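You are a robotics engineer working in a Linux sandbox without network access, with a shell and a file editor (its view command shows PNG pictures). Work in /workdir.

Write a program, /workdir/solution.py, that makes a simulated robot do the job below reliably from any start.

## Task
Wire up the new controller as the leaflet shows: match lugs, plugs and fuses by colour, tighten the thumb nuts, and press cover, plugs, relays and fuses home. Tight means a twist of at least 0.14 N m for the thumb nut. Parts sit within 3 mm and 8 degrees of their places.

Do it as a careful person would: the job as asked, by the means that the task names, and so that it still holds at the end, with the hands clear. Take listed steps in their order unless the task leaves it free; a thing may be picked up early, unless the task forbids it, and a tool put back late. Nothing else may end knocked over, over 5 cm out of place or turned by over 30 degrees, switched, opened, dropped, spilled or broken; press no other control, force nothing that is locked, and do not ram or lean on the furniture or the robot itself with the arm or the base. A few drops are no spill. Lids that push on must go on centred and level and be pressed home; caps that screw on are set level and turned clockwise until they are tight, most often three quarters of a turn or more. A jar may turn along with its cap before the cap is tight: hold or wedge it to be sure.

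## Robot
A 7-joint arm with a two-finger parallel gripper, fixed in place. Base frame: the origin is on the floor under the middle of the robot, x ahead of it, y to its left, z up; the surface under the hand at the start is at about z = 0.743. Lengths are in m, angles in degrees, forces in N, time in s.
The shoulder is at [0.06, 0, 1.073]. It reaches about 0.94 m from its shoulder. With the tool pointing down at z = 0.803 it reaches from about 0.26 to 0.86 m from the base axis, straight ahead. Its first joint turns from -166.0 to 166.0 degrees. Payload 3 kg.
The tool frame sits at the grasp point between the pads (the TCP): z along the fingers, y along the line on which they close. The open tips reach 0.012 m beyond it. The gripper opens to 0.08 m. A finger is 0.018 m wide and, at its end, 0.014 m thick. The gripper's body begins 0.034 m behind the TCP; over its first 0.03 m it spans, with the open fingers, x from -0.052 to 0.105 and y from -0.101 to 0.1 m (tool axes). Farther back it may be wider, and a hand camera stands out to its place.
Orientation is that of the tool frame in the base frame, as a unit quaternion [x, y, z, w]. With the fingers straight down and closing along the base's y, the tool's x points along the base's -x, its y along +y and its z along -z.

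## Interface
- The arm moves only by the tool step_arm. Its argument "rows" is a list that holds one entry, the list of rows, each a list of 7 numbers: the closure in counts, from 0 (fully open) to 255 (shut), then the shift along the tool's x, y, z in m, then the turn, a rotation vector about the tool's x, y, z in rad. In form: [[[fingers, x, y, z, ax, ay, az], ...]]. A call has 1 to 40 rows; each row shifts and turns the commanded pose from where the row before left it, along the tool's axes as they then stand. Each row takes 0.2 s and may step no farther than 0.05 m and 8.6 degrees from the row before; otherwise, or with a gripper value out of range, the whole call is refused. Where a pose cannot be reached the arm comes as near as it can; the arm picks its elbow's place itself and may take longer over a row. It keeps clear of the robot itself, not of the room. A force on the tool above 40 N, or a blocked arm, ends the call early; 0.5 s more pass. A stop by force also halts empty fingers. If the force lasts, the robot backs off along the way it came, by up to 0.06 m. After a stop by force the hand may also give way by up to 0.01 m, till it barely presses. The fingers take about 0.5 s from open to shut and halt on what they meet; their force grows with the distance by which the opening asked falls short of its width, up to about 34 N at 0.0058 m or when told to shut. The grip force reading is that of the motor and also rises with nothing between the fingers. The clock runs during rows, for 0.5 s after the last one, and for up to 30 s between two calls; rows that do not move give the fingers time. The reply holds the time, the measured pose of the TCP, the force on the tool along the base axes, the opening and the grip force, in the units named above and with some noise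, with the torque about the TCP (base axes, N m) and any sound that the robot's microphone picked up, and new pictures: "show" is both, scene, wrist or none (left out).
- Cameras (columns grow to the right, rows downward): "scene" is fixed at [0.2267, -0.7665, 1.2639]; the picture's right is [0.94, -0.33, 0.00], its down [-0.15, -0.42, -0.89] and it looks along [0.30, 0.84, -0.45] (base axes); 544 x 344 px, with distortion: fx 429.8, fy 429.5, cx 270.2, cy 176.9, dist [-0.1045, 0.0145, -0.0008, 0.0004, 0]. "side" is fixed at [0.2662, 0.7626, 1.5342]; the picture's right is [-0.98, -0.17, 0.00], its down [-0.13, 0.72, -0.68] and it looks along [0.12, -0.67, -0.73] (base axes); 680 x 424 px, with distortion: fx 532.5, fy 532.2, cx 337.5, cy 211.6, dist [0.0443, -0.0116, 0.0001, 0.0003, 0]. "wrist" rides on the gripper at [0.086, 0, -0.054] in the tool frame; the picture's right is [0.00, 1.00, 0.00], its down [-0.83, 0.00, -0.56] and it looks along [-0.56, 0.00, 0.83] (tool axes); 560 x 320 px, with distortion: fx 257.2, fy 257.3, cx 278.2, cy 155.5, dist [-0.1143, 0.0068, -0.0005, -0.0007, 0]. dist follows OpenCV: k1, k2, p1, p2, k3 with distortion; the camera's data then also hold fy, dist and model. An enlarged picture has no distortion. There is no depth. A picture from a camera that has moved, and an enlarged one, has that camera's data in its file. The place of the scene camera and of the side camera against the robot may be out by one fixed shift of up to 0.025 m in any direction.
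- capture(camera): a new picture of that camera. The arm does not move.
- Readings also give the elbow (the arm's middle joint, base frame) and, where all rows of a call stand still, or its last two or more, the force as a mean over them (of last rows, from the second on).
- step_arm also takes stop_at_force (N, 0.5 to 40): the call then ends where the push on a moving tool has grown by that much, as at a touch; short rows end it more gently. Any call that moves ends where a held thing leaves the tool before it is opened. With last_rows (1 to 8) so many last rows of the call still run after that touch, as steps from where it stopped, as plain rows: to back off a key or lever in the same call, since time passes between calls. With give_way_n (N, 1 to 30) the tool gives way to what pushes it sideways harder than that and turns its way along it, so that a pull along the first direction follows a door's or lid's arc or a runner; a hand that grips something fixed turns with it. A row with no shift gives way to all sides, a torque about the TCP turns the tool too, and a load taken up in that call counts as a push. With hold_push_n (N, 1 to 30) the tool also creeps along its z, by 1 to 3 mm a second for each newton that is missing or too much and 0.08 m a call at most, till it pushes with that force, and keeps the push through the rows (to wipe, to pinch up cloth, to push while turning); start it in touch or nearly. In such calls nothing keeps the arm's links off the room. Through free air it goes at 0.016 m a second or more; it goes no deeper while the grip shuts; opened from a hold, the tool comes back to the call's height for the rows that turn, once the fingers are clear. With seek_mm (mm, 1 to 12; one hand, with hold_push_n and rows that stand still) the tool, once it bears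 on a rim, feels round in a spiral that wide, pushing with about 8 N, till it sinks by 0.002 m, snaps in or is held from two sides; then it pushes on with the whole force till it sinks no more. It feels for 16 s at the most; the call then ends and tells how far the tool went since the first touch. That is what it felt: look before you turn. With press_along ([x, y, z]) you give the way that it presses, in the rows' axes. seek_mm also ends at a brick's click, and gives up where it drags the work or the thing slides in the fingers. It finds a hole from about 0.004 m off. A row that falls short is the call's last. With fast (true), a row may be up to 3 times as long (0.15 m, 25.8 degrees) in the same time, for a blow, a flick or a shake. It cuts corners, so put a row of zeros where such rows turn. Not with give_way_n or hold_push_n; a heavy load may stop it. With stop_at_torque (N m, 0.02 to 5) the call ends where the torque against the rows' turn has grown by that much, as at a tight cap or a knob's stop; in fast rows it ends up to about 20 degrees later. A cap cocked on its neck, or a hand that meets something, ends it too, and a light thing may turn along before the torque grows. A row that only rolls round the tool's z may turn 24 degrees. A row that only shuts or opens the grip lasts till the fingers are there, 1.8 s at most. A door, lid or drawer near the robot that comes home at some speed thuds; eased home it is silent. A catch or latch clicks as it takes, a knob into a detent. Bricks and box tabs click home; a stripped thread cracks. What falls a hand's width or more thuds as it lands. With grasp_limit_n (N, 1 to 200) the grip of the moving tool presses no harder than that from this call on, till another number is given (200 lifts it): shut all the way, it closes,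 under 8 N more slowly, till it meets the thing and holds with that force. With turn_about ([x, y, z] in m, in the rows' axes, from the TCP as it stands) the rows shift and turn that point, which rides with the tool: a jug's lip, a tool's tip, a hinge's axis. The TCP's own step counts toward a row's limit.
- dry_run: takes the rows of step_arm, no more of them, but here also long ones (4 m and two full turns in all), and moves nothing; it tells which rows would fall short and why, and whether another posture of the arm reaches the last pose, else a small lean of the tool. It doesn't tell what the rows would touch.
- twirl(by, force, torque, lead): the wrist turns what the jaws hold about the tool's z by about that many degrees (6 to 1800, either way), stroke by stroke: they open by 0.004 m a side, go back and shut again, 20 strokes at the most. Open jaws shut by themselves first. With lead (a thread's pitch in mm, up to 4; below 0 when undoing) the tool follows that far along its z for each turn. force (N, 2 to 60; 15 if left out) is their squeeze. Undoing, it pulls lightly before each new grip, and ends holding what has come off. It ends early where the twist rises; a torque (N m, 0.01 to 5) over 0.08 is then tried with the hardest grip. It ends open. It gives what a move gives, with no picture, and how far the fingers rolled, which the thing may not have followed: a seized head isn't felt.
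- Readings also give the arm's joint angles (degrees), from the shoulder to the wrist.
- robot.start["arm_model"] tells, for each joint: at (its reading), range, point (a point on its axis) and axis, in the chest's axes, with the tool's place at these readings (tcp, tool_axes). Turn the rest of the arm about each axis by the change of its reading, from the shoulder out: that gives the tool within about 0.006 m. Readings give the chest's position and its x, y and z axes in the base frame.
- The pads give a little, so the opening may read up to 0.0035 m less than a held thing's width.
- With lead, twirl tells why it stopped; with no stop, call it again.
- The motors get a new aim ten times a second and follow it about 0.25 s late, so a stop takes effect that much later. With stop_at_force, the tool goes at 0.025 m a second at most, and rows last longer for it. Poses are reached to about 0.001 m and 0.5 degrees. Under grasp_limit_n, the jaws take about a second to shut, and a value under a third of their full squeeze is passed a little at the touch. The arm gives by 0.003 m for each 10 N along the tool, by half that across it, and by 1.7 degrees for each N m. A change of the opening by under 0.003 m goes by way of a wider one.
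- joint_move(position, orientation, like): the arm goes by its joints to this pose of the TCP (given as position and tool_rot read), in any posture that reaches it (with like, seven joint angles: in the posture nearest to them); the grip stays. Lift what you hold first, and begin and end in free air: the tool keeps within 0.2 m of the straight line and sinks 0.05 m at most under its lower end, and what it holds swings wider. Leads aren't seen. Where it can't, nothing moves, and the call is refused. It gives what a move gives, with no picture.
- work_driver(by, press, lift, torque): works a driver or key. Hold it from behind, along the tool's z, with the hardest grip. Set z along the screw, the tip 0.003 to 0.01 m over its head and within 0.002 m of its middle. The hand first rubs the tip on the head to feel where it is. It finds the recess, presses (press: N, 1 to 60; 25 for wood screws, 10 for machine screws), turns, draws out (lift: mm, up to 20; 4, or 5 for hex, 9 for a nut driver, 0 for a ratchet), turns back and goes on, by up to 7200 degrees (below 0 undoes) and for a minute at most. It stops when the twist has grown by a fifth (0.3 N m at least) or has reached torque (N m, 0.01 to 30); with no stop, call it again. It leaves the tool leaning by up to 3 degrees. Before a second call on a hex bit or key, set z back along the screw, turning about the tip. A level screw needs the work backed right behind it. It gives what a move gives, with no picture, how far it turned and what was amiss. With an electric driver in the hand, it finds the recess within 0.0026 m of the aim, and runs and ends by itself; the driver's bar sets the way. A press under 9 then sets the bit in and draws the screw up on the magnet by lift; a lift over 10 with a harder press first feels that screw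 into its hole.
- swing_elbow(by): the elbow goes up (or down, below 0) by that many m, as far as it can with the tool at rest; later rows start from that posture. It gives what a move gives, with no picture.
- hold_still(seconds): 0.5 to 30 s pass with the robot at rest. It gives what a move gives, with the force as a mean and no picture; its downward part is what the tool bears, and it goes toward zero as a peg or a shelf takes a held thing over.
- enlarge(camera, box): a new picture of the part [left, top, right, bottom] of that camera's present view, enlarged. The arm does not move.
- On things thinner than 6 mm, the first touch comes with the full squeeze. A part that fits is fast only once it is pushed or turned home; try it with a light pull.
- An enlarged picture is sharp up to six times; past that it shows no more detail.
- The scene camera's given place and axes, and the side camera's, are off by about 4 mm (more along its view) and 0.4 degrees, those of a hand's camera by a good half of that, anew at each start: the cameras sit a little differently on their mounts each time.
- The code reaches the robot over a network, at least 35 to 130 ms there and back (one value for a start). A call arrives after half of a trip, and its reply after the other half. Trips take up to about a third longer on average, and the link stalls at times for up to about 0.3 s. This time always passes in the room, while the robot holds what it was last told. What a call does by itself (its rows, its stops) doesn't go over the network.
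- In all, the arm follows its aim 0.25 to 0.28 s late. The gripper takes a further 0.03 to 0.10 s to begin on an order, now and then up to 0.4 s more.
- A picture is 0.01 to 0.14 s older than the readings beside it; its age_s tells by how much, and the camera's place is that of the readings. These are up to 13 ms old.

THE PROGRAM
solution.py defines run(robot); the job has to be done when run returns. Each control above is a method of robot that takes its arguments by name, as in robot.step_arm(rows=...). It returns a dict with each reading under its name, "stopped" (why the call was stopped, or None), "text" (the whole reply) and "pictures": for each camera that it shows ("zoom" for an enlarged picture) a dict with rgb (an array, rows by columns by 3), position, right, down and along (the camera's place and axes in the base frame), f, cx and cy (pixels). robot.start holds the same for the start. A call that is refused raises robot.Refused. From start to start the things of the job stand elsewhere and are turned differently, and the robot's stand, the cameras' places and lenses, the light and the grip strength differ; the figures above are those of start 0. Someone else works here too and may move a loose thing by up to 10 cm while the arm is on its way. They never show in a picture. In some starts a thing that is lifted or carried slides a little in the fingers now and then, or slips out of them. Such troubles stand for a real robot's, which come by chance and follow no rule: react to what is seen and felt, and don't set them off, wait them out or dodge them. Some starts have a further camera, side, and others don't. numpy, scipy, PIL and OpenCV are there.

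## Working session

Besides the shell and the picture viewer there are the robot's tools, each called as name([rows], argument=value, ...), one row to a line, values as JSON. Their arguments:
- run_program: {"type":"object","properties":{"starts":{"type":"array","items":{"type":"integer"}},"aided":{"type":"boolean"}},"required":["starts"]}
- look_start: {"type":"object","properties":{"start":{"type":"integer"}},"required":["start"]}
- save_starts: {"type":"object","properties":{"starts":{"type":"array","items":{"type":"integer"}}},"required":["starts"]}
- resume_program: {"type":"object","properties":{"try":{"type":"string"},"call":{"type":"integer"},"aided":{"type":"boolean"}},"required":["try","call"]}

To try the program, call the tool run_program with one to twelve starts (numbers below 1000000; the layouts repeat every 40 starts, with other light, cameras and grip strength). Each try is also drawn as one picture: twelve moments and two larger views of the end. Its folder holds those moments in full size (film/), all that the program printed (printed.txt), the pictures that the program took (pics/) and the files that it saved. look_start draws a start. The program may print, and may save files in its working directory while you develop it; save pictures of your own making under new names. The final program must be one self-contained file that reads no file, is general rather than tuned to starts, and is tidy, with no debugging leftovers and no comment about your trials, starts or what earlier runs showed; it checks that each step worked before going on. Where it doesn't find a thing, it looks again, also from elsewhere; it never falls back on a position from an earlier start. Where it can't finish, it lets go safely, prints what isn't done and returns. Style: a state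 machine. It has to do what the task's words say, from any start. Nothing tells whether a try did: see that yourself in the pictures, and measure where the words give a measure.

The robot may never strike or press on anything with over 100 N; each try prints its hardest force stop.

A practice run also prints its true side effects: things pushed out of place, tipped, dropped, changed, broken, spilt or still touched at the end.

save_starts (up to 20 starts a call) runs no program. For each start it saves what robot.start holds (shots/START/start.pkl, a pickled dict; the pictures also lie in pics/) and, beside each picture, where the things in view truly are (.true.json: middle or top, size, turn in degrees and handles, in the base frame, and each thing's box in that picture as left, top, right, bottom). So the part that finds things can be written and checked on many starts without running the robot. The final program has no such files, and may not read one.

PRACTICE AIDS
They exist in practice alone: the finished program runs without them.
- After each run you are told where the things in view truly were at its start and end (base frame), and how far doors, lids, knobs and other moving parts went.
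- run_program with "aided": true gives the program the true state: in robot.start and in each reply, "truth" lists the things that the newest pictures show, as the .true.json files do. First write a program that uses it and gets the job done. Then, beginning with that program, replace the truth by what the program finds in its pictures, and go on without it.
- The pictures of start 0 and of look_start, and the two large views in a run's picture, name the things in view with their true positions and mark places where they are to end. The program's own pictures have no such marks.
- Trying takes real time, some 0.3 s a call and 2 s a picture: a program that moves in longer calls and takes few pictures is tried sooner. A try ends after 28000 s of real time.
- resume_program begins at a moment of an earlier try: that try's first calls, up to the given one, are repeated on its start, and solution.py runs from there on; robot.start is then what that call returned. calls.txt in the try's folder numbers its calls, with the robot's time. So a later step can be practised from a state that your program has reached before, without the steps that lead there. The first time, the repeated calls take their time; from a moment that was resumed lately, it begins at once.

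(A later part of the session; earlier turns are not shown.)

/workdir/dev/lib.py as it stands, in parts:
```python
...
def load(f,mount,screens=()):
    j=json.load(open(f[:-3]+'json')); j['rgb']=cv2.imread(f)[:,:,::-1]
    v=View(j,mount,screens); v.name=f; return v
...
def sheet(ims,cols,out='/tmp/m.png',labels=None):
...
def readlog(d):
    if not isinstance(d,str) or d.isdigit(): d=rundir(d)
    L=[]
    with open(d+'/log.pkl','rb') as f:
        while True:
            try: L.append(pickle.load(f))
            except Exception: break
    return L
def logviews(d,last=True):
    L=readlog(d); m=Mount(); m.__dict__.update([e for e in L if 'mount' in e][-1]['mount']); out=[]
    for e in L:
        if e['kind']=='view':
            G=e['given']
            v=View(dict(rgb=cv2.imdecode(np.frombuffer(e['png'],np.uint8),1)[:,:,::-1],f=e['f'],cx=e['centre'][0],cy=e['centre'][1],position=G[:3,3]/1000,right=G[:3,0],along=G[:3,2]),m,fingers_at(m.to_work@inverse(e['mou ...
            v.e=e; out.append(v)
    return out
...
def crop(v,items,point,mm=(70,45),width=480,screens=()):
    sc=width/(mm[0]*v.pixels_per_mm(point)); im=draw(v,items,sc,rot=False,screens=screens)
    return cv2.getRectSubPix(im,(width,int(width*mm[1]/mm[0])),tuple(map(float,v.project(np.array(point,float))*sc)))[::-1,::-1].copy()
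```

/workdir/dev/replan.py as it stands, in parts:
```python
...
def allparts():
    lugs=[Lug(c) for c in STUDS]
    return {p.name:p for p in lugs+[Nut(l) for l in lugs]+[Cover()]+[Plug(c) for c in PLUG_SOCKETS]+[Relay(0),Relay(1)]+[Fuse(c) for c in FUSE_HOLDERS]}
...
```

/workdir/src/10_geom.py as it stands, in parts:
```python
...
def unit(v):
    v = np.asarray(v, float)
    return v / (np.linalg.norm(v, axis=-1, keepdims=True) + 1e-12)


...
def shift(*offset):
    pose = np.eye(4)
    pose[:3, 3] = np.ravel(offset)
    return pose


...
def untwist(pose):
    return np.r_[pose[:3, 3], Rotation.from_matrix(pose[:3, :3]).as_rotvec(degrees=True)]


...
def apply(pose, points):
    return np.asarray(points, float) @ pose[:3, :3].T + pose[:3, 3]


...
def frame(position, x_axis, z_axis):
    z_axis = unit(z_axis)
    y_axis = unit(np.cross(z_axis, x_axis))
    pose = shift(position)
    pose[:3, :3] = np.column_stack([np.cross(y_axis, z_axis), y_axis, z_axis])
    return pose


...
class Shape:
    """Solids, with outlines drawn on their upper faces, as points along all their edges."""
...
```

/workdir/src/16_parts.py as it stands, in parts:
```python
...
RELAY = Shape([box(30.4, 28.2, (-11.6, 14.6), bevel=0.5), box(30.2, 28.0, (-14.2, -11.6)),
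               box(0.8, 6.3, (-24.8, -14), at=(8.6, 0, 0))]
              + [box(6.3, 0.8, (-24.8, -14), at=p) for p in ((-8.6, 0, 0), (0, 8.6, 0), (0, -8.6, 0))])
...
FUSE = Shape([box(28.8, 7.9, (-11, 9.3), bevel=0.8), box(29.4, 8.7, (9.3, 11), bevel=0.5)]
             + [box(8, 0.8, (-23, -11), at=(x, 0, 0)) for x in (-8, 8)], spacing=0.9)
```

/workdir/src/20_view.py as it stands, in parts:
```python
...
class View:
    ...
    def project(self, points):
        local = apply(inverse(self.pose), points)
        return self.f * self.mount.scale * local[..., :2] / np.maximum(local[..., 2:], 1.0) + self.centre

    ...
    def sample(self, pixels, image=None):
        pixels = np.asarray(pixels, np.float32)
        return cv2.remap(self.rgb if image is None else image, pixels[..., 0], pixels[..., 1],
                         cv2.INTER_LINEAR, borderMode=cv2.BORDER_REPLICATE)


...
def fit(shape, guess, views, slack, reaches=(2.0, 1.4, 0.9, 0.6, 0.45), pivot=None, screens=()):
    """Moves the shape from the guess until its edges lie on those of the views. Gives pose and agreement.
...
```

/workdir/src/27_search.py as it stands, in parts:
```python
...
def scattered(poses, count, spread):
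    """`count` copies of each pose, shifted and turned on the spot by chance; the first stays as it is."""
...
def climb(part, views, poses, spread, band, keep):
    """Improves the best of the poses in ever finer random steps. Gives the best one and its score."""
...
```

```bash
cd /workdir && cat dev/lib.py dev/tracer.py dev/replan.py dev/seq.py dev/resume.py dev/sum.sh dev/tr.sh dev/build.py dev/show.py; cat ex/collect.py; nproc; ls runs | tail -15
```

```text
import glob,json,sys,os
for f in sorted(glob.glob('/workdir/src/*.py')):
    exec(compile(open(f).read(),f,'exec'))
def load(f,mount,screens=()):
    j=json.load(open(f[:-3]+'json')); j['rgb']=cv2.imread(f)[:,:,::-1]
    v=View(j,mount,screens); v.name=f; return v
def draw(view,items,sc=2,rot=True,screens=()):
    im=cv2.resize(np.clip(view.rgb[:,:,::-1],0,255).astype(np.uint8),None,fx=sc,fy=sc,interpolation=cv2.INTER_CUBIC)
    for k,(shape,pose) in enumerate(items):
        i=shape.visible(view,pose,screens)
        for p in view.project(apply(pose,shape.points[i])):
            q=(p+0.5)*sc-0.5
            cv2.circle(im,(int(q[0]*16),int(q[1]*16)),14,[(0,255,0),(255,255,0),(255,0,255)][k%3],-1,cv2.LINE_AA,4)
    return im[::-1,::-1].copy() if rot else im
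def sheet(ims,cols,out='/tmp/m.png',labels=None):
    h=max(i.shape[0] for i in ims);w=max(i.shape[1] for i in ims)
    M=np.zeros(((len(ims)+cols-1)//cols*h,cols*w,3),np.uint8)
    for k,i in enumerate(ims):
        if i.ndim==2: i=cv2.cvtColor(i,cv2.COLOR_GRAY2BGR)
        i=np.ascontiguousarray(i)
        if labels:
            cv2.putText(i,str(labels[k]),(2,13),0,0.45,(0,0,0),3);cv2.putText(i,str(labels[k]),(2,13),0,0.45,(0,255,255),1)
        M[k//cols*h:k//cols*h+i.shape[0],k%cols*w:k%cols*w+i.shape[1]]=i
    cv2.imwrite(out,M)
import pickle
np.set_printoptions(suppress=True,precision=2,linewidth=170)
def rundir(n): return sorted(glob.glob(f'/workdir/runs/{int(n):03d}_*'))[0]
def readlog(d):
    if not isinstance(d,str) or d.isdigit(): d=rundir(d)
    L=[]
    with open(d+'/log.pkl','rb') as f:
        while True:
            try: L.append(pickle.load(f))
            except Exception: break
    return L
def logviews(d,last=True):
    L=readlog(d); m=Mount(); m.__dict__.update([e for e in L if 'mount' in e][-1]['mount']); out=[]
    for e in L:
        if e['kind']=='view':
            G=e['given']
            v=View(dict(rgb=cv2.imdecode(np.frombuffer(e['png'],np.uint8),1)[:,:,::-1],f=e['f'],cx=e['centre'][0],cy=e['centre'][1],position=G[:3,3]/1000,right=G[:3,0],along=G[:3,2]),m,fingers_at(m.to_work@inverse(e['mount']['to_work'])@e['pose'],e['width']))
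            v.e=e; out.append(v)
    return out
def bgr(v,sc=1,rot=True):
    im=v.rgb[:,:,::-1].astype(np.uint8)
    if sc!=1: im=cv2.resize(im,None,fx=sc,fy=sc,interpolation=cv2.INTER_AREA if sc<1 else cv2.INTER_CUBIC)
    return im[::-1,::-1].copy() if rot else im.copy()
def crop(v,items,point,mm=(70,45),width=480,screens=()):
    sc=width/(mm[0]*v.pixels_per_mm(point)); im=draw(v,items,sc,rot=False,screens=screens)
    return cv2.getRectSubPix(im,(width,int(width*mm[1]/mm[0])),tuple(map(float,v.project(np.array(point,float))*sc)))[::-1,::-1].copy()
import pickle,time,sys as _sys
np.set_printoptions(suppress=True,precision=2,linewidth=170)
LOG=open('log.pkl','wb'); NCALL=[0]; T0=time.time(); NV=[0]
_OUT=_sys.stdout; _sys.stdout=open('trace.txt','w',buffering=1)
class Counted:
    def __init__(s,r): s._r=r; s.start=r.start; s.Refused=r.Refused
    def __getattr__(s,n):
        f=getattr(s._r,n)
        def g(**kw):
            NCALL[0]+=1; s.kw={k:v for k,v in kw.items() if k!='rows'}; s.name=n
            return f(**kw)
        return g
_init=Arm.__init__
def _i(self,robot):
    r=Counted(robot)
    if RESUME: r.start={**RESUME['start'],**{k:v for k,v in robot.start.items() if k not in ('pictures','arm_model')}}; NCALL[0]=RESUME['n']; r.start['pictures']['wrist']['rgb']=np.zeros(RESUME['shape'],np.uint8)
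    _init(self,r)
    st={k:v for k,v in r.start.items() if k!='pictures'}; st['pictures']={'wrist':{k:v for k,v in r.start['pictures']['wrist'].items() if k!='rgb'}}
    pickle.dump(dict(kind='start',n=0,start=st,shape=r.start['pictures']['wrist']['rgb'].shape),LOG)
RESUME=None
Arm.__init__=_i
def _where():
    f=_sys._getframe(2); o=[]
    while f and len(o)<2:
        if f.f_code.co_name not in ('follow','move','stay','run','<module>','_run_code','_run_module_as_main','_l','g'): o.append(f.f_code.co_name)
        f=f.f_back
    return '<'.join(o)
_take=Arm.take_reply
STD=('clock','position','tool_rot','wrist_force','torque','width','finger_force','joint angles','elbow','chest ','joints allow','stops so far')
def _t(self,reply,aim=None):
    r=_take(self,reply,aim); lean,yaw=self.attitude(self.pose)
    ex=[l for l in reply['text'].split('\n') if not l.startswith(STD)]
    print(f"  #{NCALL[0]} t{reply['clock']:.0f} {_where()} p{np.round(self.pose[:3,3],1)} y{yaw:.0f} l{norm(lean):.0f} d{np.round((self.pose-self.aim)[:3,3],1)} F{np.round(self.force,1)} w{self.width:.1f}/{reply['finger_force']:.0f}",' | '.join(ex))
    pickle.dump(dict(kind='move',n=NCALL[0],reply={k:v for k,v in reply.items() if k!='pictures'},pose=self.pose,aim=self.aim,kw=self.robot.kw,opening=self.opening,mount=dict(self.mount.__dict__)),LOG); LOG.flush()
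    return r
Arm.take_reply=_t
_look=Arm.look
def _l(self,point,field,exact=True):
    v=_look(self,point,field,exact)
    print(f'  #{NCALL[0]} view {NV[0]} {_where()} at {np.round(point)}'); v.number=NV[0]; NV[0]+=1
    pickle.dump(dict(kind='view',n=NCALL[0],number=v.number,where=_where(),point=np.array(point),pose=self.pose,width=self.width,given=v.given,f=v.f,centre=v.centre,mount=dict(self.mount.__dict__),png=cv2.imencode('.jpg',v.rgb[:,:,::-1].astype(np.uint8),[cv2.IMWRITE_JPEG_QUALITY,98,cv2.IMWRITE_JPEG_SAMPLING_FACTOR,cv2.IMWRITE_JPEG_SAMPLING_FACTOR_444])[1].tobytes()),LOG); LOG.flush()
    return v
Arm.look=_l
_fit=fit
def fit(shape,guess,views,*a,**k):
    p,q=_fit(shape,guess,views,*a,**k)
    if shape is not BOARD and not QUIET: print(f'   fit {_sys._getframe(1).f_code.co_name} q{q:.2f} at{np.round(p[:3,3],1)} moved{np.round(np.r_[(p-guess)[:3,3],untwist(p@inverse(guess))[3:]],1)}')
    return p,q
QUIET=False
def _wrapstate(n):
    f=getattr(Job,n)
    def g(self):
        if n not in ('next_part','carry'): print(f'== {n} {self.part.name if self.part else ""} (after call {NCALL[0]}, cpu {time.process_time():.0f})')
        pickle.dump(dict(kind='state',n=NCALL[0],state=n,todo=[p.name for p in self.to_do],done=list(DONE),part=self.part and self.part.name,held=self.held,partpose=self.pose,goal=self.goal,grip=self.grip and self.grip.__dict__,offsets=self.arm.camera_offsets),LOG)
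        return f(self)
    g.__name__=n; setattr(Job,n,g)
for n in ('next_part','search','plan','pick_up','carry','put_in','set_down','check','recover','final_check','finish','nudge','mend'):
    if hasattr(Job,n): _wrapstate(n)
_ji0=Job.__init__
def _j0(self,robot):
    _ji0(self,robot)
    if RESUME:
        self.arm.mount.__dict__.update(RESUME['mount']); self.arm.camera_offsets=RESUME['offsets']; self.arm.opening=RESUME['opening']
        self.arm.base_aim=inverse(self.arm.mount.to_work)@RESUME['aim']
        self.to_do=[p for p in self.parts if p.name in RESUME['todo']]
        for p in self.parts:
            if p.name in RESUME['done']: self.terrain.install(p.shape,p.seat); DONE.append(p.name)
        self.find_board=self.next_part
        if RESUME['state'] in ('carry','put_in','check','set_down','recover'):
            self.part=self.to_do[0]; self.held=RESUME['held']; self.goal=RESUME['goal']; self.find_board=getattr(self,RESUME['state'])
            if RESUME['grip']: self.grip=Grip.__new__(Grip); self.grip.__dict__.update(RESUME['grip'])
Job.__init__=_j0
DONE=[]
_ti=Terrain.install
def _tin(self,shape,pose):
    _ti(self,shape,pose); j=_sys._getframe(1).f_locals.get('self')
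    if getattr(j,'part',None): DONE.append(j.part.name)
Terrain.install=_tin
"""replan.py run start:call ... : redo survey + plan at the plan state at/before that call"""
from lib import *
def allparts():
    lugs=[Lug(c) for c in STUDS]
    return {p.name:p for p in lugs+[Nut(l) for l in lugs]+[Cover()]+[Plug(c) for c in PLUG_SOCKETS]+[Relay(0),Relay(1)]+[Fuse(c) for c in FUSE_HOLDERS]}
class FakeRobot: pass
def fakearm(L,V):
    r=FakeRobot(); r.start=dict(L[0]['start']); r.start['pictures']['wrist']['rgb']=np.zeros(L[0]['shape'],np.uint8)
    a=Arm(r); a.mount=V[0].mount; return a
def terrain_pic(T,c,half=90,size=300):
    i,j=T.cells(c); h=np.maximum(T.loose,T.fixed); h=np.pad(h,half)[j:j+2*half,i:i+2*half]
    return cv2.resize(cv2.applyColorMap(np.clip((h+3)*7,0,255).astype(np.uint8),cv2.COLORMAP_TURBO),(size,size),interpolation=0).transpose(1,0,2)[::-1,::-1].copy()
def top_pic(v,c,half=90,size=300,z=3):
    P=Plan((c[0],c[1],z),half,2*half/size)
    return (v.sample(v.project(P.points))*v.shows(P.points)[...,None])[:size,:size,::-1].astype(np.uint8).transpose(1,0,2)[::-1,::-1].copy()
def mark(im,c,g,half=90):
    s=im.shape[0]/(2*half)
    for side in (-1,1):
        q=apply(g.hand,rectangle(17.6,sorted((side*g.opening/2,side*(g.opening/2+13.5))),12.2))
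        cv2.polylines(im,[np.int32((half-(q[:,1::-1]-c[1::-1]))*s)],True,(255,255,255),1)
if __name__=='__main__':
  ims=[];lab=[]
  for a in sys.argv[2:]:
    s,n=map(int,a.split(':')); d=f'/workdir/runs/{int(sys.argv[1]):03d}_start{s}'; L=readlog(d); V=logviews(d)
    st=[e for e in L if e['kind']=='state' and e['state']=='plan' and e['n']<=n][-1]; P=allparts(); part=P[st['part']]; pose=st['partpose']
    W=[v for v in V if v.e['n']<=st['n']]; wide=[v for v in W if v.e['where'].startswith('look_around')][-1]
    T=Terrain()
    for k in st['done']: T.install(P[k].shape,P[k].seat)
    T.survey([wide,W[-1]],part.shape,pose); arm=fakearm(L,V); pl=Planner(arm,T,part); G=pl.grips(pose); r=pl.route(G,[part.seat],part.most_lean)
    print(a,part.name,untwist(pose),len(G),r and round(r[0],1),[(round(arm.margin(g.hand)),round(arm.margin(part.seat@inverse(g.held))),round(float(lean_of(g.hand))),round(g.hand[2,3])) for g in G[:3]])
    c=pose[:3,3]; t=terrain_pic(T,c,70,200); p=top_pic(wide,c,70,200)
    if r: mark(t,c,r[1],70); mark(p,c,r[1],70)
    ims.append(np.hstack([p,t])); lab.append(a)
  sheet(ims,3,labels=lab)
"""seq.py run pattern scale cols start:from:to ... : views whose origin matches"""
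from lib import *
import re
ims=[];lab=[]
for a in sys.argv[5:]:
    s,n0,n1=map(int,a.split(':')[:3]); mx=int((a.split(':')+[99])[3])
    for v in [v for v in logviews(f'/workdir/runs/{int(sys.argv[1]):03d}_start{s}') if n0<=v.e['n']<=n1 and re.match(sys.argv[2],v.e['where'])][:mx]:
        ims.append(bgr(v,float(sys.argv[3]))); lab.append(f"{s} #{v.e['n']} {v.e['where'].split('<')[0]}")
sheet(ims,int(sys.argv[4]),labels=lab)
"""resume.py rundir 'part name' : writes ex/_resume.py for the moment at which that part was first looked for; prints the call"""
from lib import *
import base64
d=sys.argv[1]; d=rundir(d) if d.isdigit() else '/workdir/runs/'+d
L=readlog(d)
if sys.argv[2].isdigit():
    n=int(sys.argv[2]); st=dict([e for e in L if e['kind']=='state' and e['n']<=n][-1],n=n); k=len([e for e in L if e['n']<=n]); L.insert(k,st)
else: k=[i for i,e in enumerate(L) if e['kind']=='state' and e['state']=='search' and sys.argv[2] in e['part']][0]
mv=[e for e in L[:k] if e['kind']=='move'][-1]; mo=[e for e in L if 'mount' in e][-1]['mount']
R=dict(held=L[k]['held'],state=L[k]['state'],goal=L[k]['goal'],grip=L[k]['grip'],start=L[0]['start'],shape=L[0]['shape'],n=L[k]['n'],todo=L[k]['todo'],done=L[k]['done'],offsets=L[k]['offsets'][-12:],mount=mo,opening=mv['opening'],aim=mo['to_work']@inverse(mv['mount']['to_work'])@mv['aim'])
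open('/workdir/ex/_resume.py','w').write(f"import base64\nRESUME=pickle.loads(base64.b64decode({base64.b64encode(pickle.dumps(R))!r}))\n")
print('call',L[k]['n'],R['todo'][:3])
#!/bin/bash
# sum.sh run : setbacks of each start
for d in $(ls -dv /workdir/runs/$(printf %03d $((10#$1)))_start*); do echo "--- $(basename $d)"; awk '/^  #/{n=$1} !/^  #|^   fit|^== |^TUMB|^ /{print n, substr($0,1,110)}' $d/trace.txt | sed 's/thumb nut on the/nut/'; tail -3 $d/printed.txt | cut -c1-200; done
#!/bin/bash
# tr.sh run : shortened trace
d=$(ls -d /workdir/runs/$(printf %03d $((10#$1)))_start${2:-*} | head -1)
sed 's/(the readings are from after the stop)//; s/; the commanded pose.*//; s/mean force: [^|]*|\?//; s/the force on the tool changed by as much as was asked/force/; s/it sank and bears again, or is held from two sides/sank/; s/the tool went since the first touch/went/; s/stopped in row/stop/; s/  */ /g; s/\[ /[/g' $d/trace.txt
"""build.py [extra ...]: solution.py = src/* (+ dev/trace.py and extras when given)"""
import glob,sys
parts=[open(f).read().strip('\n') for f in sorted(glob.glob('/workdir/src/*.py'))]
if len(sys.argv)>1:
    parts+=[open('/workdir/dev/tracer.py').read()]+[open(f).read() for f in sys.argv[1:] if f!='trace']
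open('/workdir/solution.py','w').write('\n\n\n'.join(parts)+'\n')
"""show.py rundir cols scale views... : montage of logged views"""
from lib import *
d=sys.argv[1]; d=rundir(d) if d.isdigit() else '/workdir/runs/'+d
V=logviews(d); ks=[int(k) for k in sys.argv[4:]]
sheet([bgr(V[k],float(sys.argv[3])) for k in ks],int(sys.argv[2]),labels=[f"{V[k].e['number']} {V[k].e['where'].split('<')[0]}" for k in ks])

def _collect(self):
    arm=self.arm
    for part,n in ((self.parts[14],2),(self.parts[16],1),(self.parts[17],1)):
        self.part=part; C=list(itertools.islice(self.look_around(),n))
        for rough,wide in C:
            pt=rough[:3,3]; ks=[]
            for roll in (-60,50,160):
                try: arm.travel(arm.outlook(pt,arm.bearing(pt)+roll,-5,155))
                except Setback as e: print(e); continue
                ks.append(arm.look(pt,150).number)
            print('TUMBLER',part.name,ks)
            pickle.dump(dict(kind='tumbler',n=NCALL[0],part=part.name,rough=rough,wide=wide.number,views=ks),LOG)
    self.to_do=self.to_do[:14]
    return self.next_part
_fb=Job.find_board
def _f(self):
    r=_fb(self)
    return (lambda:_collect(self)) if r.__name__=='next_part' else r
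Job.find_board=_f
def _rec(self):
    try: self.arm.let_go(8)
    except Setback: pass
    if not self.part or len(self.to_do)>14 or self.arm.reply['clock']>1300: return None
    self.part.setbacks+=1
    if self.part.setbacks>1: self.to_do.remove(self.part)
    return self.next_part
Job.recover=_rec
2
015_start0
016_start1
017_start1
018_start1
019_start1
020_start0
020_start16
020_start18
020_start19
020_start22
020_start29
020_start3
020_start30
020_start4
020_start9
```

```bash
cd /workdir && dev/sum.sh 20 | cut -c1-160
```

```text
--- 020_start0
#82 blue lug: the ring does not go over the stud
#137 blue lug: it is nowhere to be seen
#478 nut red stud: there is no room to grip it
#483 nut red stud: there is no room to grip it
--- 020_start3
#162 red lug: the fingers met something beside it
#179 red lug: stopped in row 10: the force on the tool passed its limit at 43 N (the readings are from after the st
#439 nut green stud: stopped in row 1: the force on the tool passed its limit at 41 N (the readings ar
#467 nut green stud: stopped in row 1: the force on the tool passed its limit at 47 N (the readings ar
#591 nut red stud: it is nowhere to be seen
#655 nut red stud: it is nowhere to be seen
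--- 020_start4
#223 nut blue stud: it is no longer where it was seen
#592 cover: there is no room to grip it
#597 cover: there is no room to grip it
#640 purple plug: there is no room to grip it
#645 purple plug: there is no room to grip it
--- 020_start9
#107 yellow lug: there is no room to grip it
#112 yellow lug: there is no room to grip it
#117 red lug: there is no room to grip it
#122 red lug: there is no room to grip it
#450 nut red stud: the fingers met something beside it
#467 nut red stud: the fingers met something beside it
--- 020_start16
--- 020_start18
#123 red lug: there is no room to grip it
#128 red lug: there is no room to grip it
#133 nut black stud: there is no room to grip it
#138 nut black stud: there is no room to grip it
#143 nut blue stud: there is no room to grip it
#148 nut blue stud: there is no room to grip it
#155 nut green stud: there is no room to grip it
#160 nut green stud: there is no room to grip it
#248 nut red stud: there is no room to grip it
#253 nut red stud: there is no room to grip it
#304 orange plug: the fingers met something beside it
--- 020_start19
#78 blue lug: it is no longer where it was seen
#101 blue lug: it is no longer where it was seen
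#120 green lug: it does not sit in its place
#182 green lug: there is no room to grip it
#215 red lug: there is no room to grip it
#241 nut black stud: it is no longer where it was seen
#683 cover: it does not go in
#717 cover: it is nowhere to be seen
--- 020_start22
#461 nut red stud: it is no longer where it was seen
#511 nut red stud: it does not get tight
--- 020_start29
#54 black lug: the fingers met something beside it
#122 green lug: it does not sit in its place
#181 green lug: it is nowhere to be seen
#227 nut black stud: there is no room to grip it
#262 nut black stud: it has come off the stud
#267 nut blue stud: there is no room to grip it
#272 nut blue stud: there is no room to grip it
#278 nut green stud: there is no room to grip it
#283 nut green stud: there is no room to grip it
#288 nut yellow stud: there is no room to grip it
#293 nut yellow stud: there is no room to grip it
#298 nut red stud: there is no room to grip it
#303 nut red stud: there is no room to grip it
#309 cover: the arm fell short of its goal
--- 020_start30
#85 black lug: there is no room to grip it
#90 black lug: there is no room to grip it
#540 cover: it is no longer where it was seen
#572 white plug: the fingers met something beside it
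#582 white plug: the fingers met something beside it
#593 orange plug: the fingers met something beside it
#603 orange plug: the fingers met something beside it
```

View /workdir/start0/pics/000_side.png

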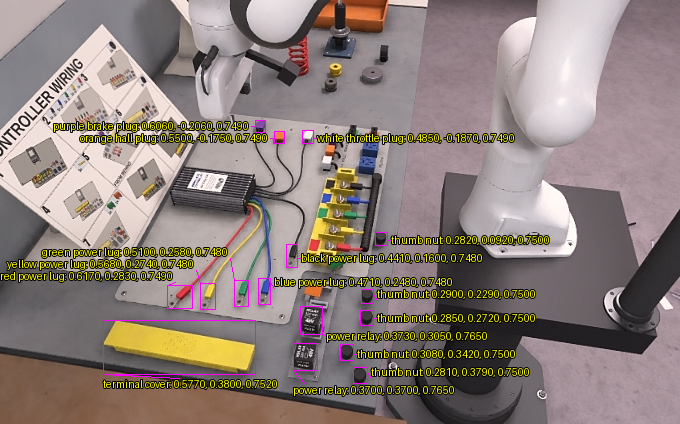

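```bash
cd /workdir/dev && cat > tum.py <<'EOF'
from replan import *
STARTS=[0,3,4,9,16,18,19,22,29,30]
def tumblers(kind,starts=STARTS,run=20):
    out=[]
    for s in starts:
        d=f'/workdir/runs/{run:03d}_start{s}'
        cache=f'/tmp/tum_{run}_{s}.pkl'
        if not os.path.exists(cache):
            L=readlog(d); T=[e for e in L if e['kind']=='tumbler']; need={k for e in T for k in e['views']+[e['wide']]}
            keep=[L[0]]+[e for e in L if e['kind']=='tumbler' or (e['kind']=='view' and e['number'] in need)]+[[e for e in L if e['kind']=='move'][-1]]
            os.makedirs(f'/tmp/tum_{run}_{s}',exist_ok=True)
            with open(f'/tmp/tum_{run}_{s}/log.pkl','wb') as f:
                for e in keep: pickle.dump(e,f)
            open(cache,'w').close()
        d=f'/tmp/tum_{run}_{s}'; L=readlog(d); V={v.e['number']:v for v in logviews(d)}
        for e in L:
            if e['kind']=='tumbler' and kind in e['part']: out.append((s,e['part'],e['rough'],V[e['wide']],[V[k] for k in e['views']]))
    return out
if __name__=='__main__':
    ims=[];lab=[]
    for k,(s,name,rough,wide,vs) in enumerate(tumblers(sys.argv[1])):
        for v in vs: ims.append(crop(v,[],rough[:3,3],(66,60),165)); lab.append(f'{k} s{s}')
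    sheet(ims,9,labels=lab)
EOF
python tum.py relay
```

```text
(no output)
```

View /tmp/m.png

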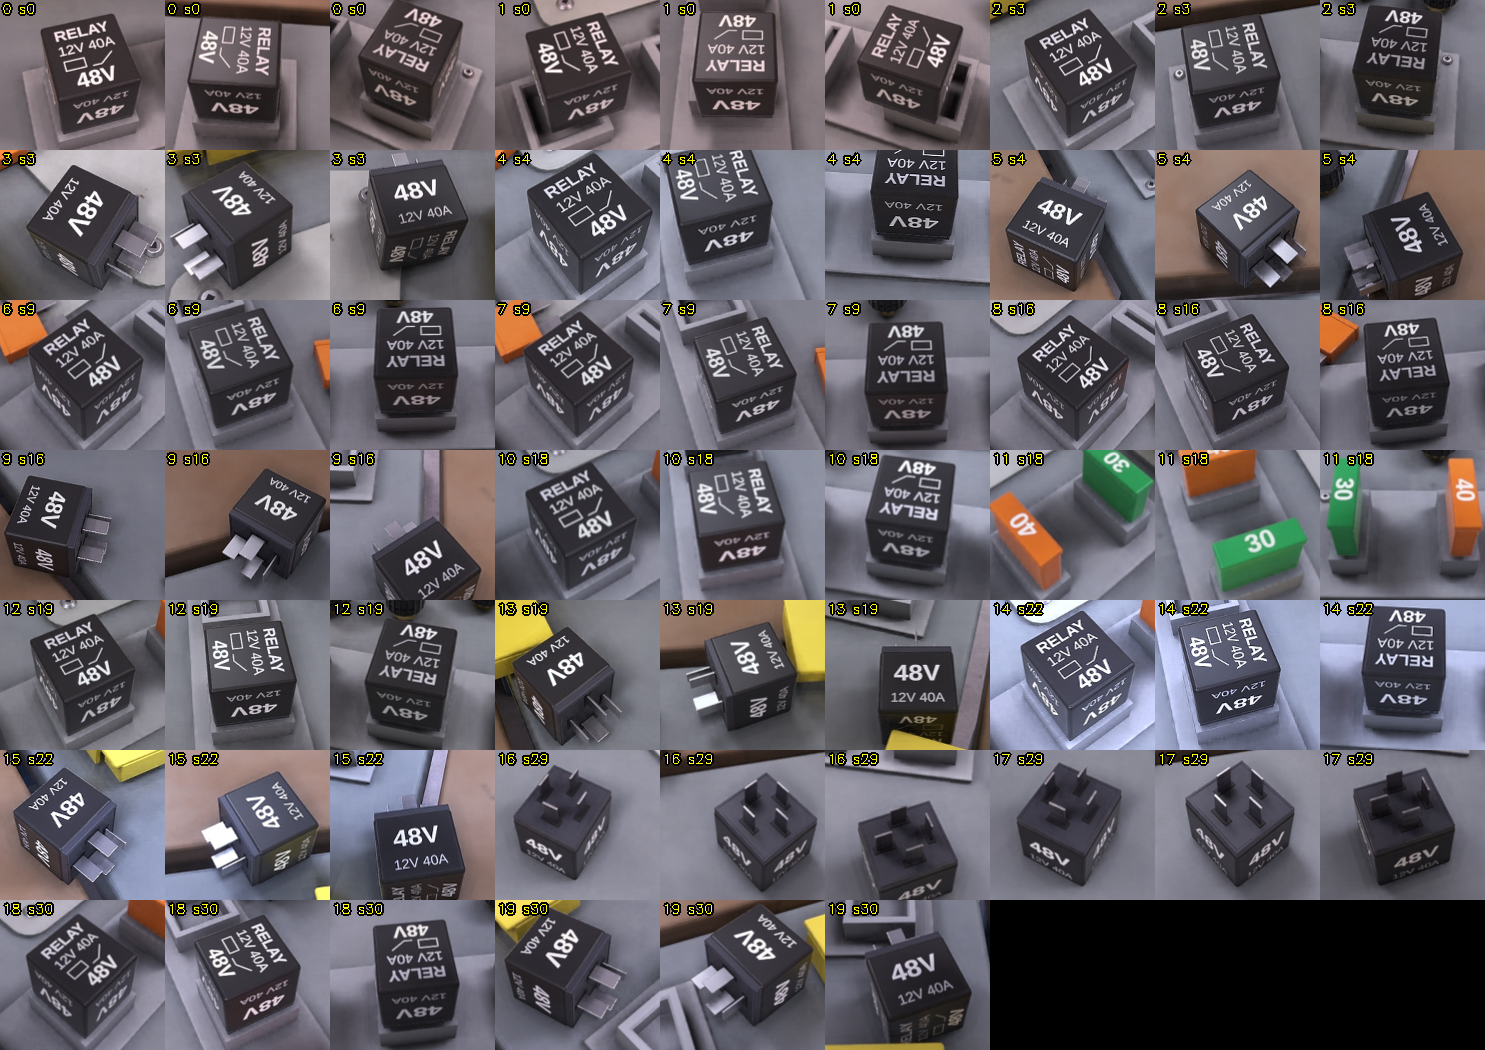

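```bash
cd /workdir/dev && python tum.py fuse
```

```text
(no output)
```

View /tmp/m.png

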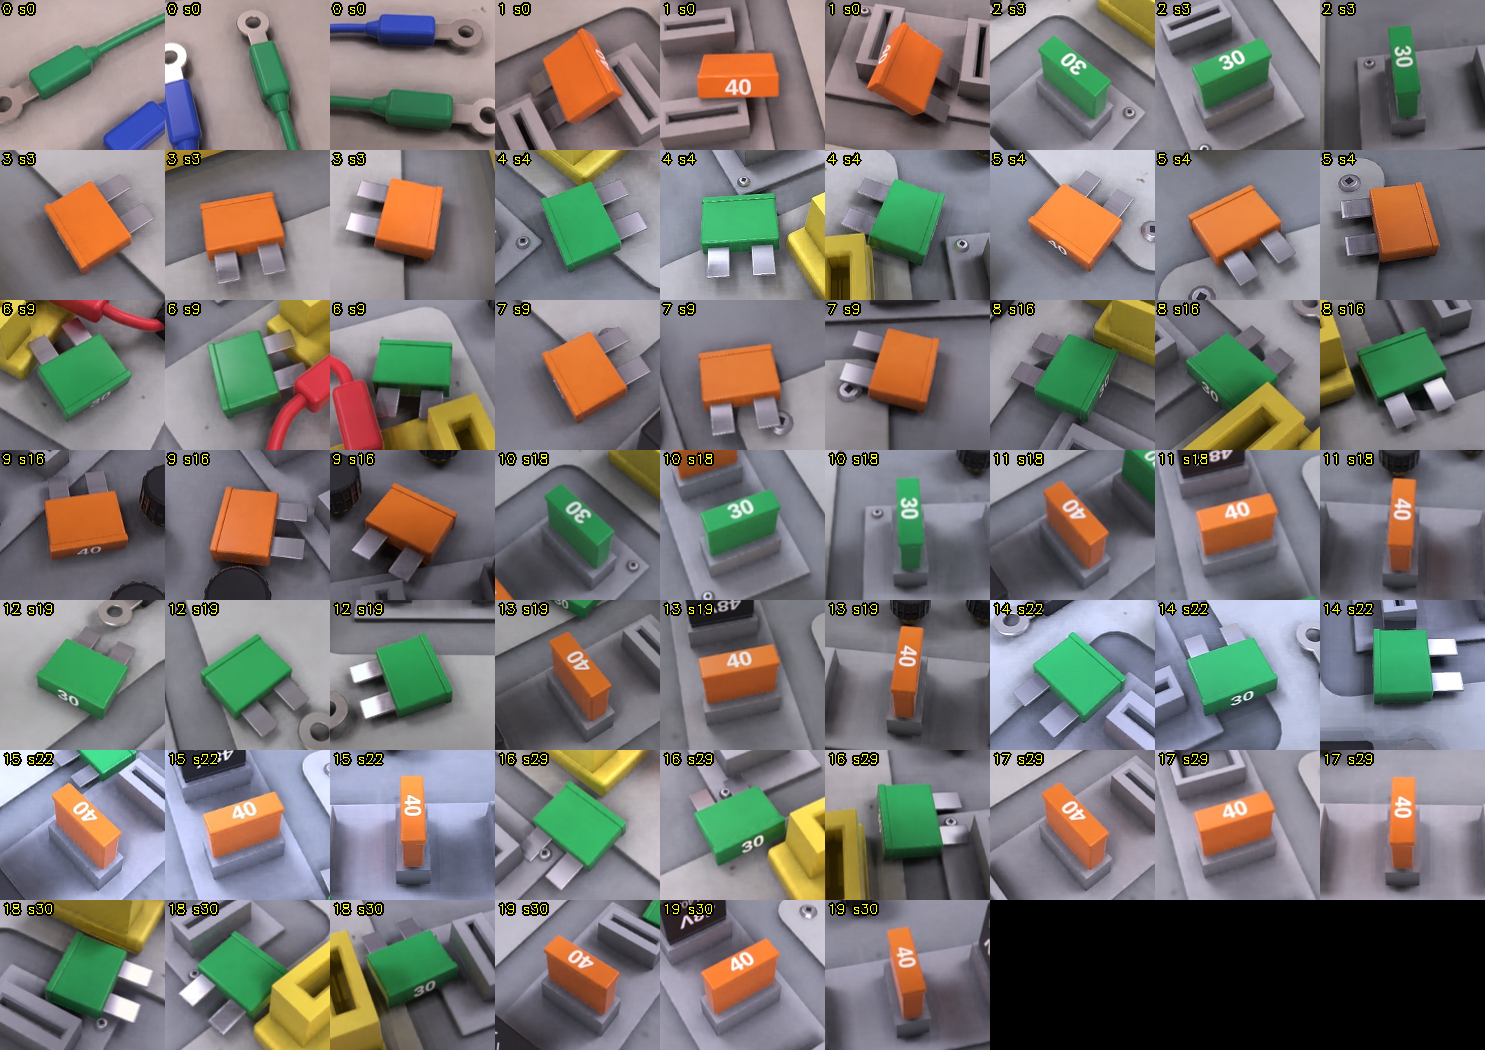

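```bash
cd /workdir/dev && cat > t_tum1.py <<'EOF'
from tum import *
import time
P=allparts(); res=[];ims=[];lab=[]
for k,(s,name,rough,wide,vs) in enumerate(tumblers('')):
    part=P[name]; t=time.time()
    poses=scattered(rough[None],3000,(3,3,5,120,120,120))
    pose,score=climb(part,vs,poses,(2.5,2.5,2.5,10,10,10),4.0,6)
    res.append(pose); print(k,s,name,round(score,2),np.round(pose[:3,3]),np.round((pose-rough)[:3,3]),round(time.time()-t,1))
    for v in vs[:2]: ims.append(crop(v,[(Shape(part.blob.solids),pose)],pose[:3,3],(60,54),150)); lab.append(f'{k} {score:.2f}')
pickle.dump(res,open('/tmp/tum1.pkl','wb'))
sheet(ims,10,labels=lab)
EOF
python t_tum1.py | awk '{printf "%s; ", $0}'
```

```text
0 0 relay 1 0.5 [ -5. 320.  29.] [-3. -2.  7.] 0.2; 1 0 relay 1 0.52 [ -2. 254.  28.] [-2.  1.  6.] 0.2; 2 0 green fuse 0.48 [133. 198.  10.] [ 8.  2. -4.] 0.1; 3 0 orange fuse 0.94 [ 10. 184.  13.] [-2. -0.  2.] 0.1; 4 3 relay 1 0.64 [ -6. 320.  27.] [-3. -1.  5.] 0.2; 5 3 relay 1 0.55 [ 73. 260.  13.] [-3.  0.  2.] 0.2; 6 3 green fuse 0.92 [ -5. 170.  25.] [-1.  1.  1.] 0.1; 7 3 orange fuse 0.9 [143. 258.   4.] [-2. -0.  3.] 0.1; 8 4 relay 1 0.53 [ -4. 263.  27.] [-8.  2. 15.] 0.2; 9 4 relay 1 0.61 [-37. 394.  11.] [  4.   5. -11.] 0.2; 10 4 green fuse 0.92 [-37. 137.   4.] [-1.  0.  3.] 0.1; 11 4 orange fuse 0.87 [ 75. 264.   3.] [-1.  0.  2.] 0.1; 12 9 relay 1 0.73 [ -5. 263.  27.] [-3.  1.  5.] 0.2; 13 9 relay 1 0.7 [ -5. 263.  28.] [ 0. -0.  1.] 0.2; 14 9 green fuse 0.78 [-46. 110.   7.] [-1.  1.  3.] 0.1; 15 9 orange fuse 0.93 [ 48. 262.   3.] [-2. -1.  2.] 0.1; 16 16 relay 1 0.74 [ -5. 263.  28.] [-1.  1.  1.] 0.2; 17 16 relay 1 0.58 [ 65. 372.  12.] [ 15.   5. -15.] 0.2; 18 16 green fuse 0.67 [ 21. 142.   5.] [-3.  1.  3.] 0.1; 19 16 orange fuse 0.89 [-48. 226.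   3.] [-1. -0.  1.] 0.1; 20 18 relay 1 0.64 [ -5. 263.  28.] [-3.  1.  6.] 0.2; 21 18 relay 1 0.23 [ -5. 192.   7.] [-1.  2. -5.] 0.2; 22 18 green fuse 0.93 [ -5. 170.  25.] [-1.  0.  1.] 0.1; 23 18 orange fuse 0.86 [ -5. 212.  25.] [-0. -0.  1.] 0.1; 24 19 relay 1 0.63 [ -5. 263.  28.] [0. 0. 1.] 0.2; 25 19 relay 1 0.59 [ 60. 352.  13.] [ 3.  5. -9.] 0.2; 26 19 green fuse 0.91 [ 53. 178.   4.] [-0.  0. -0.] 0.1; 27 19 orange fuse 0.95 [ -5. 212.  25.] [-1. -0.  1.] 0.1; 28 22 relay 1 0.73 [ -5. 263.  28.] [-4.  1.  6.] 0.2; 29 22 relay 1 0.58 [ 61. 377.  12.] [  8.   3. -10.] 0.2; 30 22 green fuse 0.93 [ 31. 167.   5.] [-3. -0.  3.] 0.1; 31 22 orange fuse 0.9 [ -5. 212.  25.] [-1. -0.  1.] 0.1; 32 29 relay 1 0.71 [ 72. 320.  11.] [  9.   1. -11.] 0.2; 33 29 relay 1 0.69 [ 72. 320.  11.] [ 1.  0. -0.] 0.2; 34 29 green fuse 0.84 [-27. 139.   4.] [-1.  0.  3.] 0.1; 35 29 orange fuse 0.85 [ -5. 212.  25.] [-1.  0.  1.] 0.1; 36 30 relay 1 0.71 [ -5. 263.  27.] [-0.  1.  0.] 0.2; 37 30 relay 1 0.52 [ 45. 335.  11.] [ 7.  3. -1.] 0.2; 38 30 green fuse 0.74 [-11. 142.   4.] [-2.  0.  3.] 0.1; 39 30 orange fuse 0.81 [ -5. 212.  25.] [-1. -0.  1.] 0.1; 
```

View /tmp/m.png

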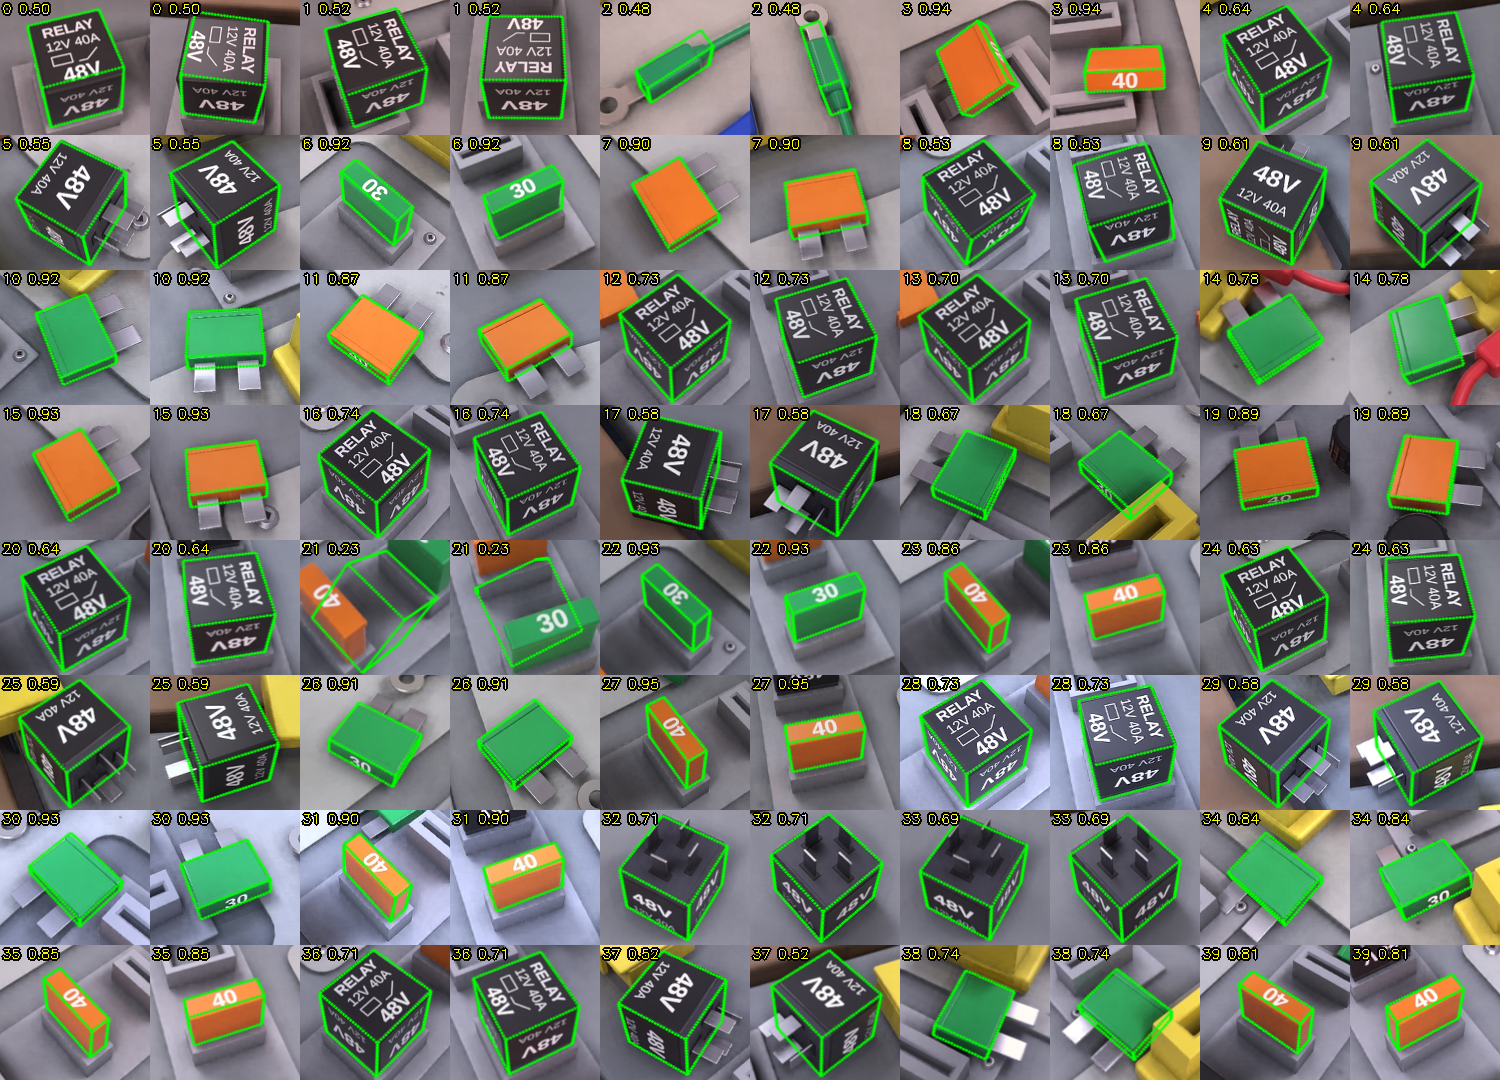

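```bash
cd /workdir/dev && cat > t_tum2.py <<'EOF'
from tum import *
T=tumblers(''); R=pickle.load(open('/tmp/tum1.pkl','rb'))
def face(v,pose,F):
    g=np.arange(-16,16,0.1); gx,gy=np.meshgrid(g,-g); pts=apply(pose@F,np.dstack([gx,gy,0*gx]))
    im=v.sample(v.project(pts))[:,:,::-1].astype(np.uint8).copy()
    for t in range(-15,16,5):
        c=int((t+16)*10); im[c,::4]=(0,255,0); im[::4,c]=(0,255,0)
    return im
ims=[];lab=[]
s,name,rough,wide,vs=T[28]
pose,q=fit(RELAY,shift(R[28][:3,3]),vs,(2,2,2,3,3,3)); print(untwist(pose),q)
ims.append(face(vs[0],pose,frame((0,0,14.6),-Y,Z)))
for n,d in ((X,15.2),(-X,15.2),(Y,14.1),(-Y,14.1)):
    v=max(vs,key=lambda v:unit(v.eye-pose[:3,3])@n); ims.append(face(v,pose,frame(n*d,np.cross(Z,n),n)))
s,name,rough,wide,vs=T[31]
pose,q=fit(FUSE,shift(R[31][:3,3]),vs,(2,2,2,3,3,3)); print(untwist(pose),q)
ims.append(face(vs[0],pose,frame((0,0,11),X,Z)))
sheet(ims,3)
EOF
python t_tum2.py
```

```text
[ -5.12 262.97  27.18   1.28  -0.07  -0.03] 0.7657232704402516
[ -5.15 211.97  24.49  -0.05  -0.47   0.28] 0.8122743682310469
```

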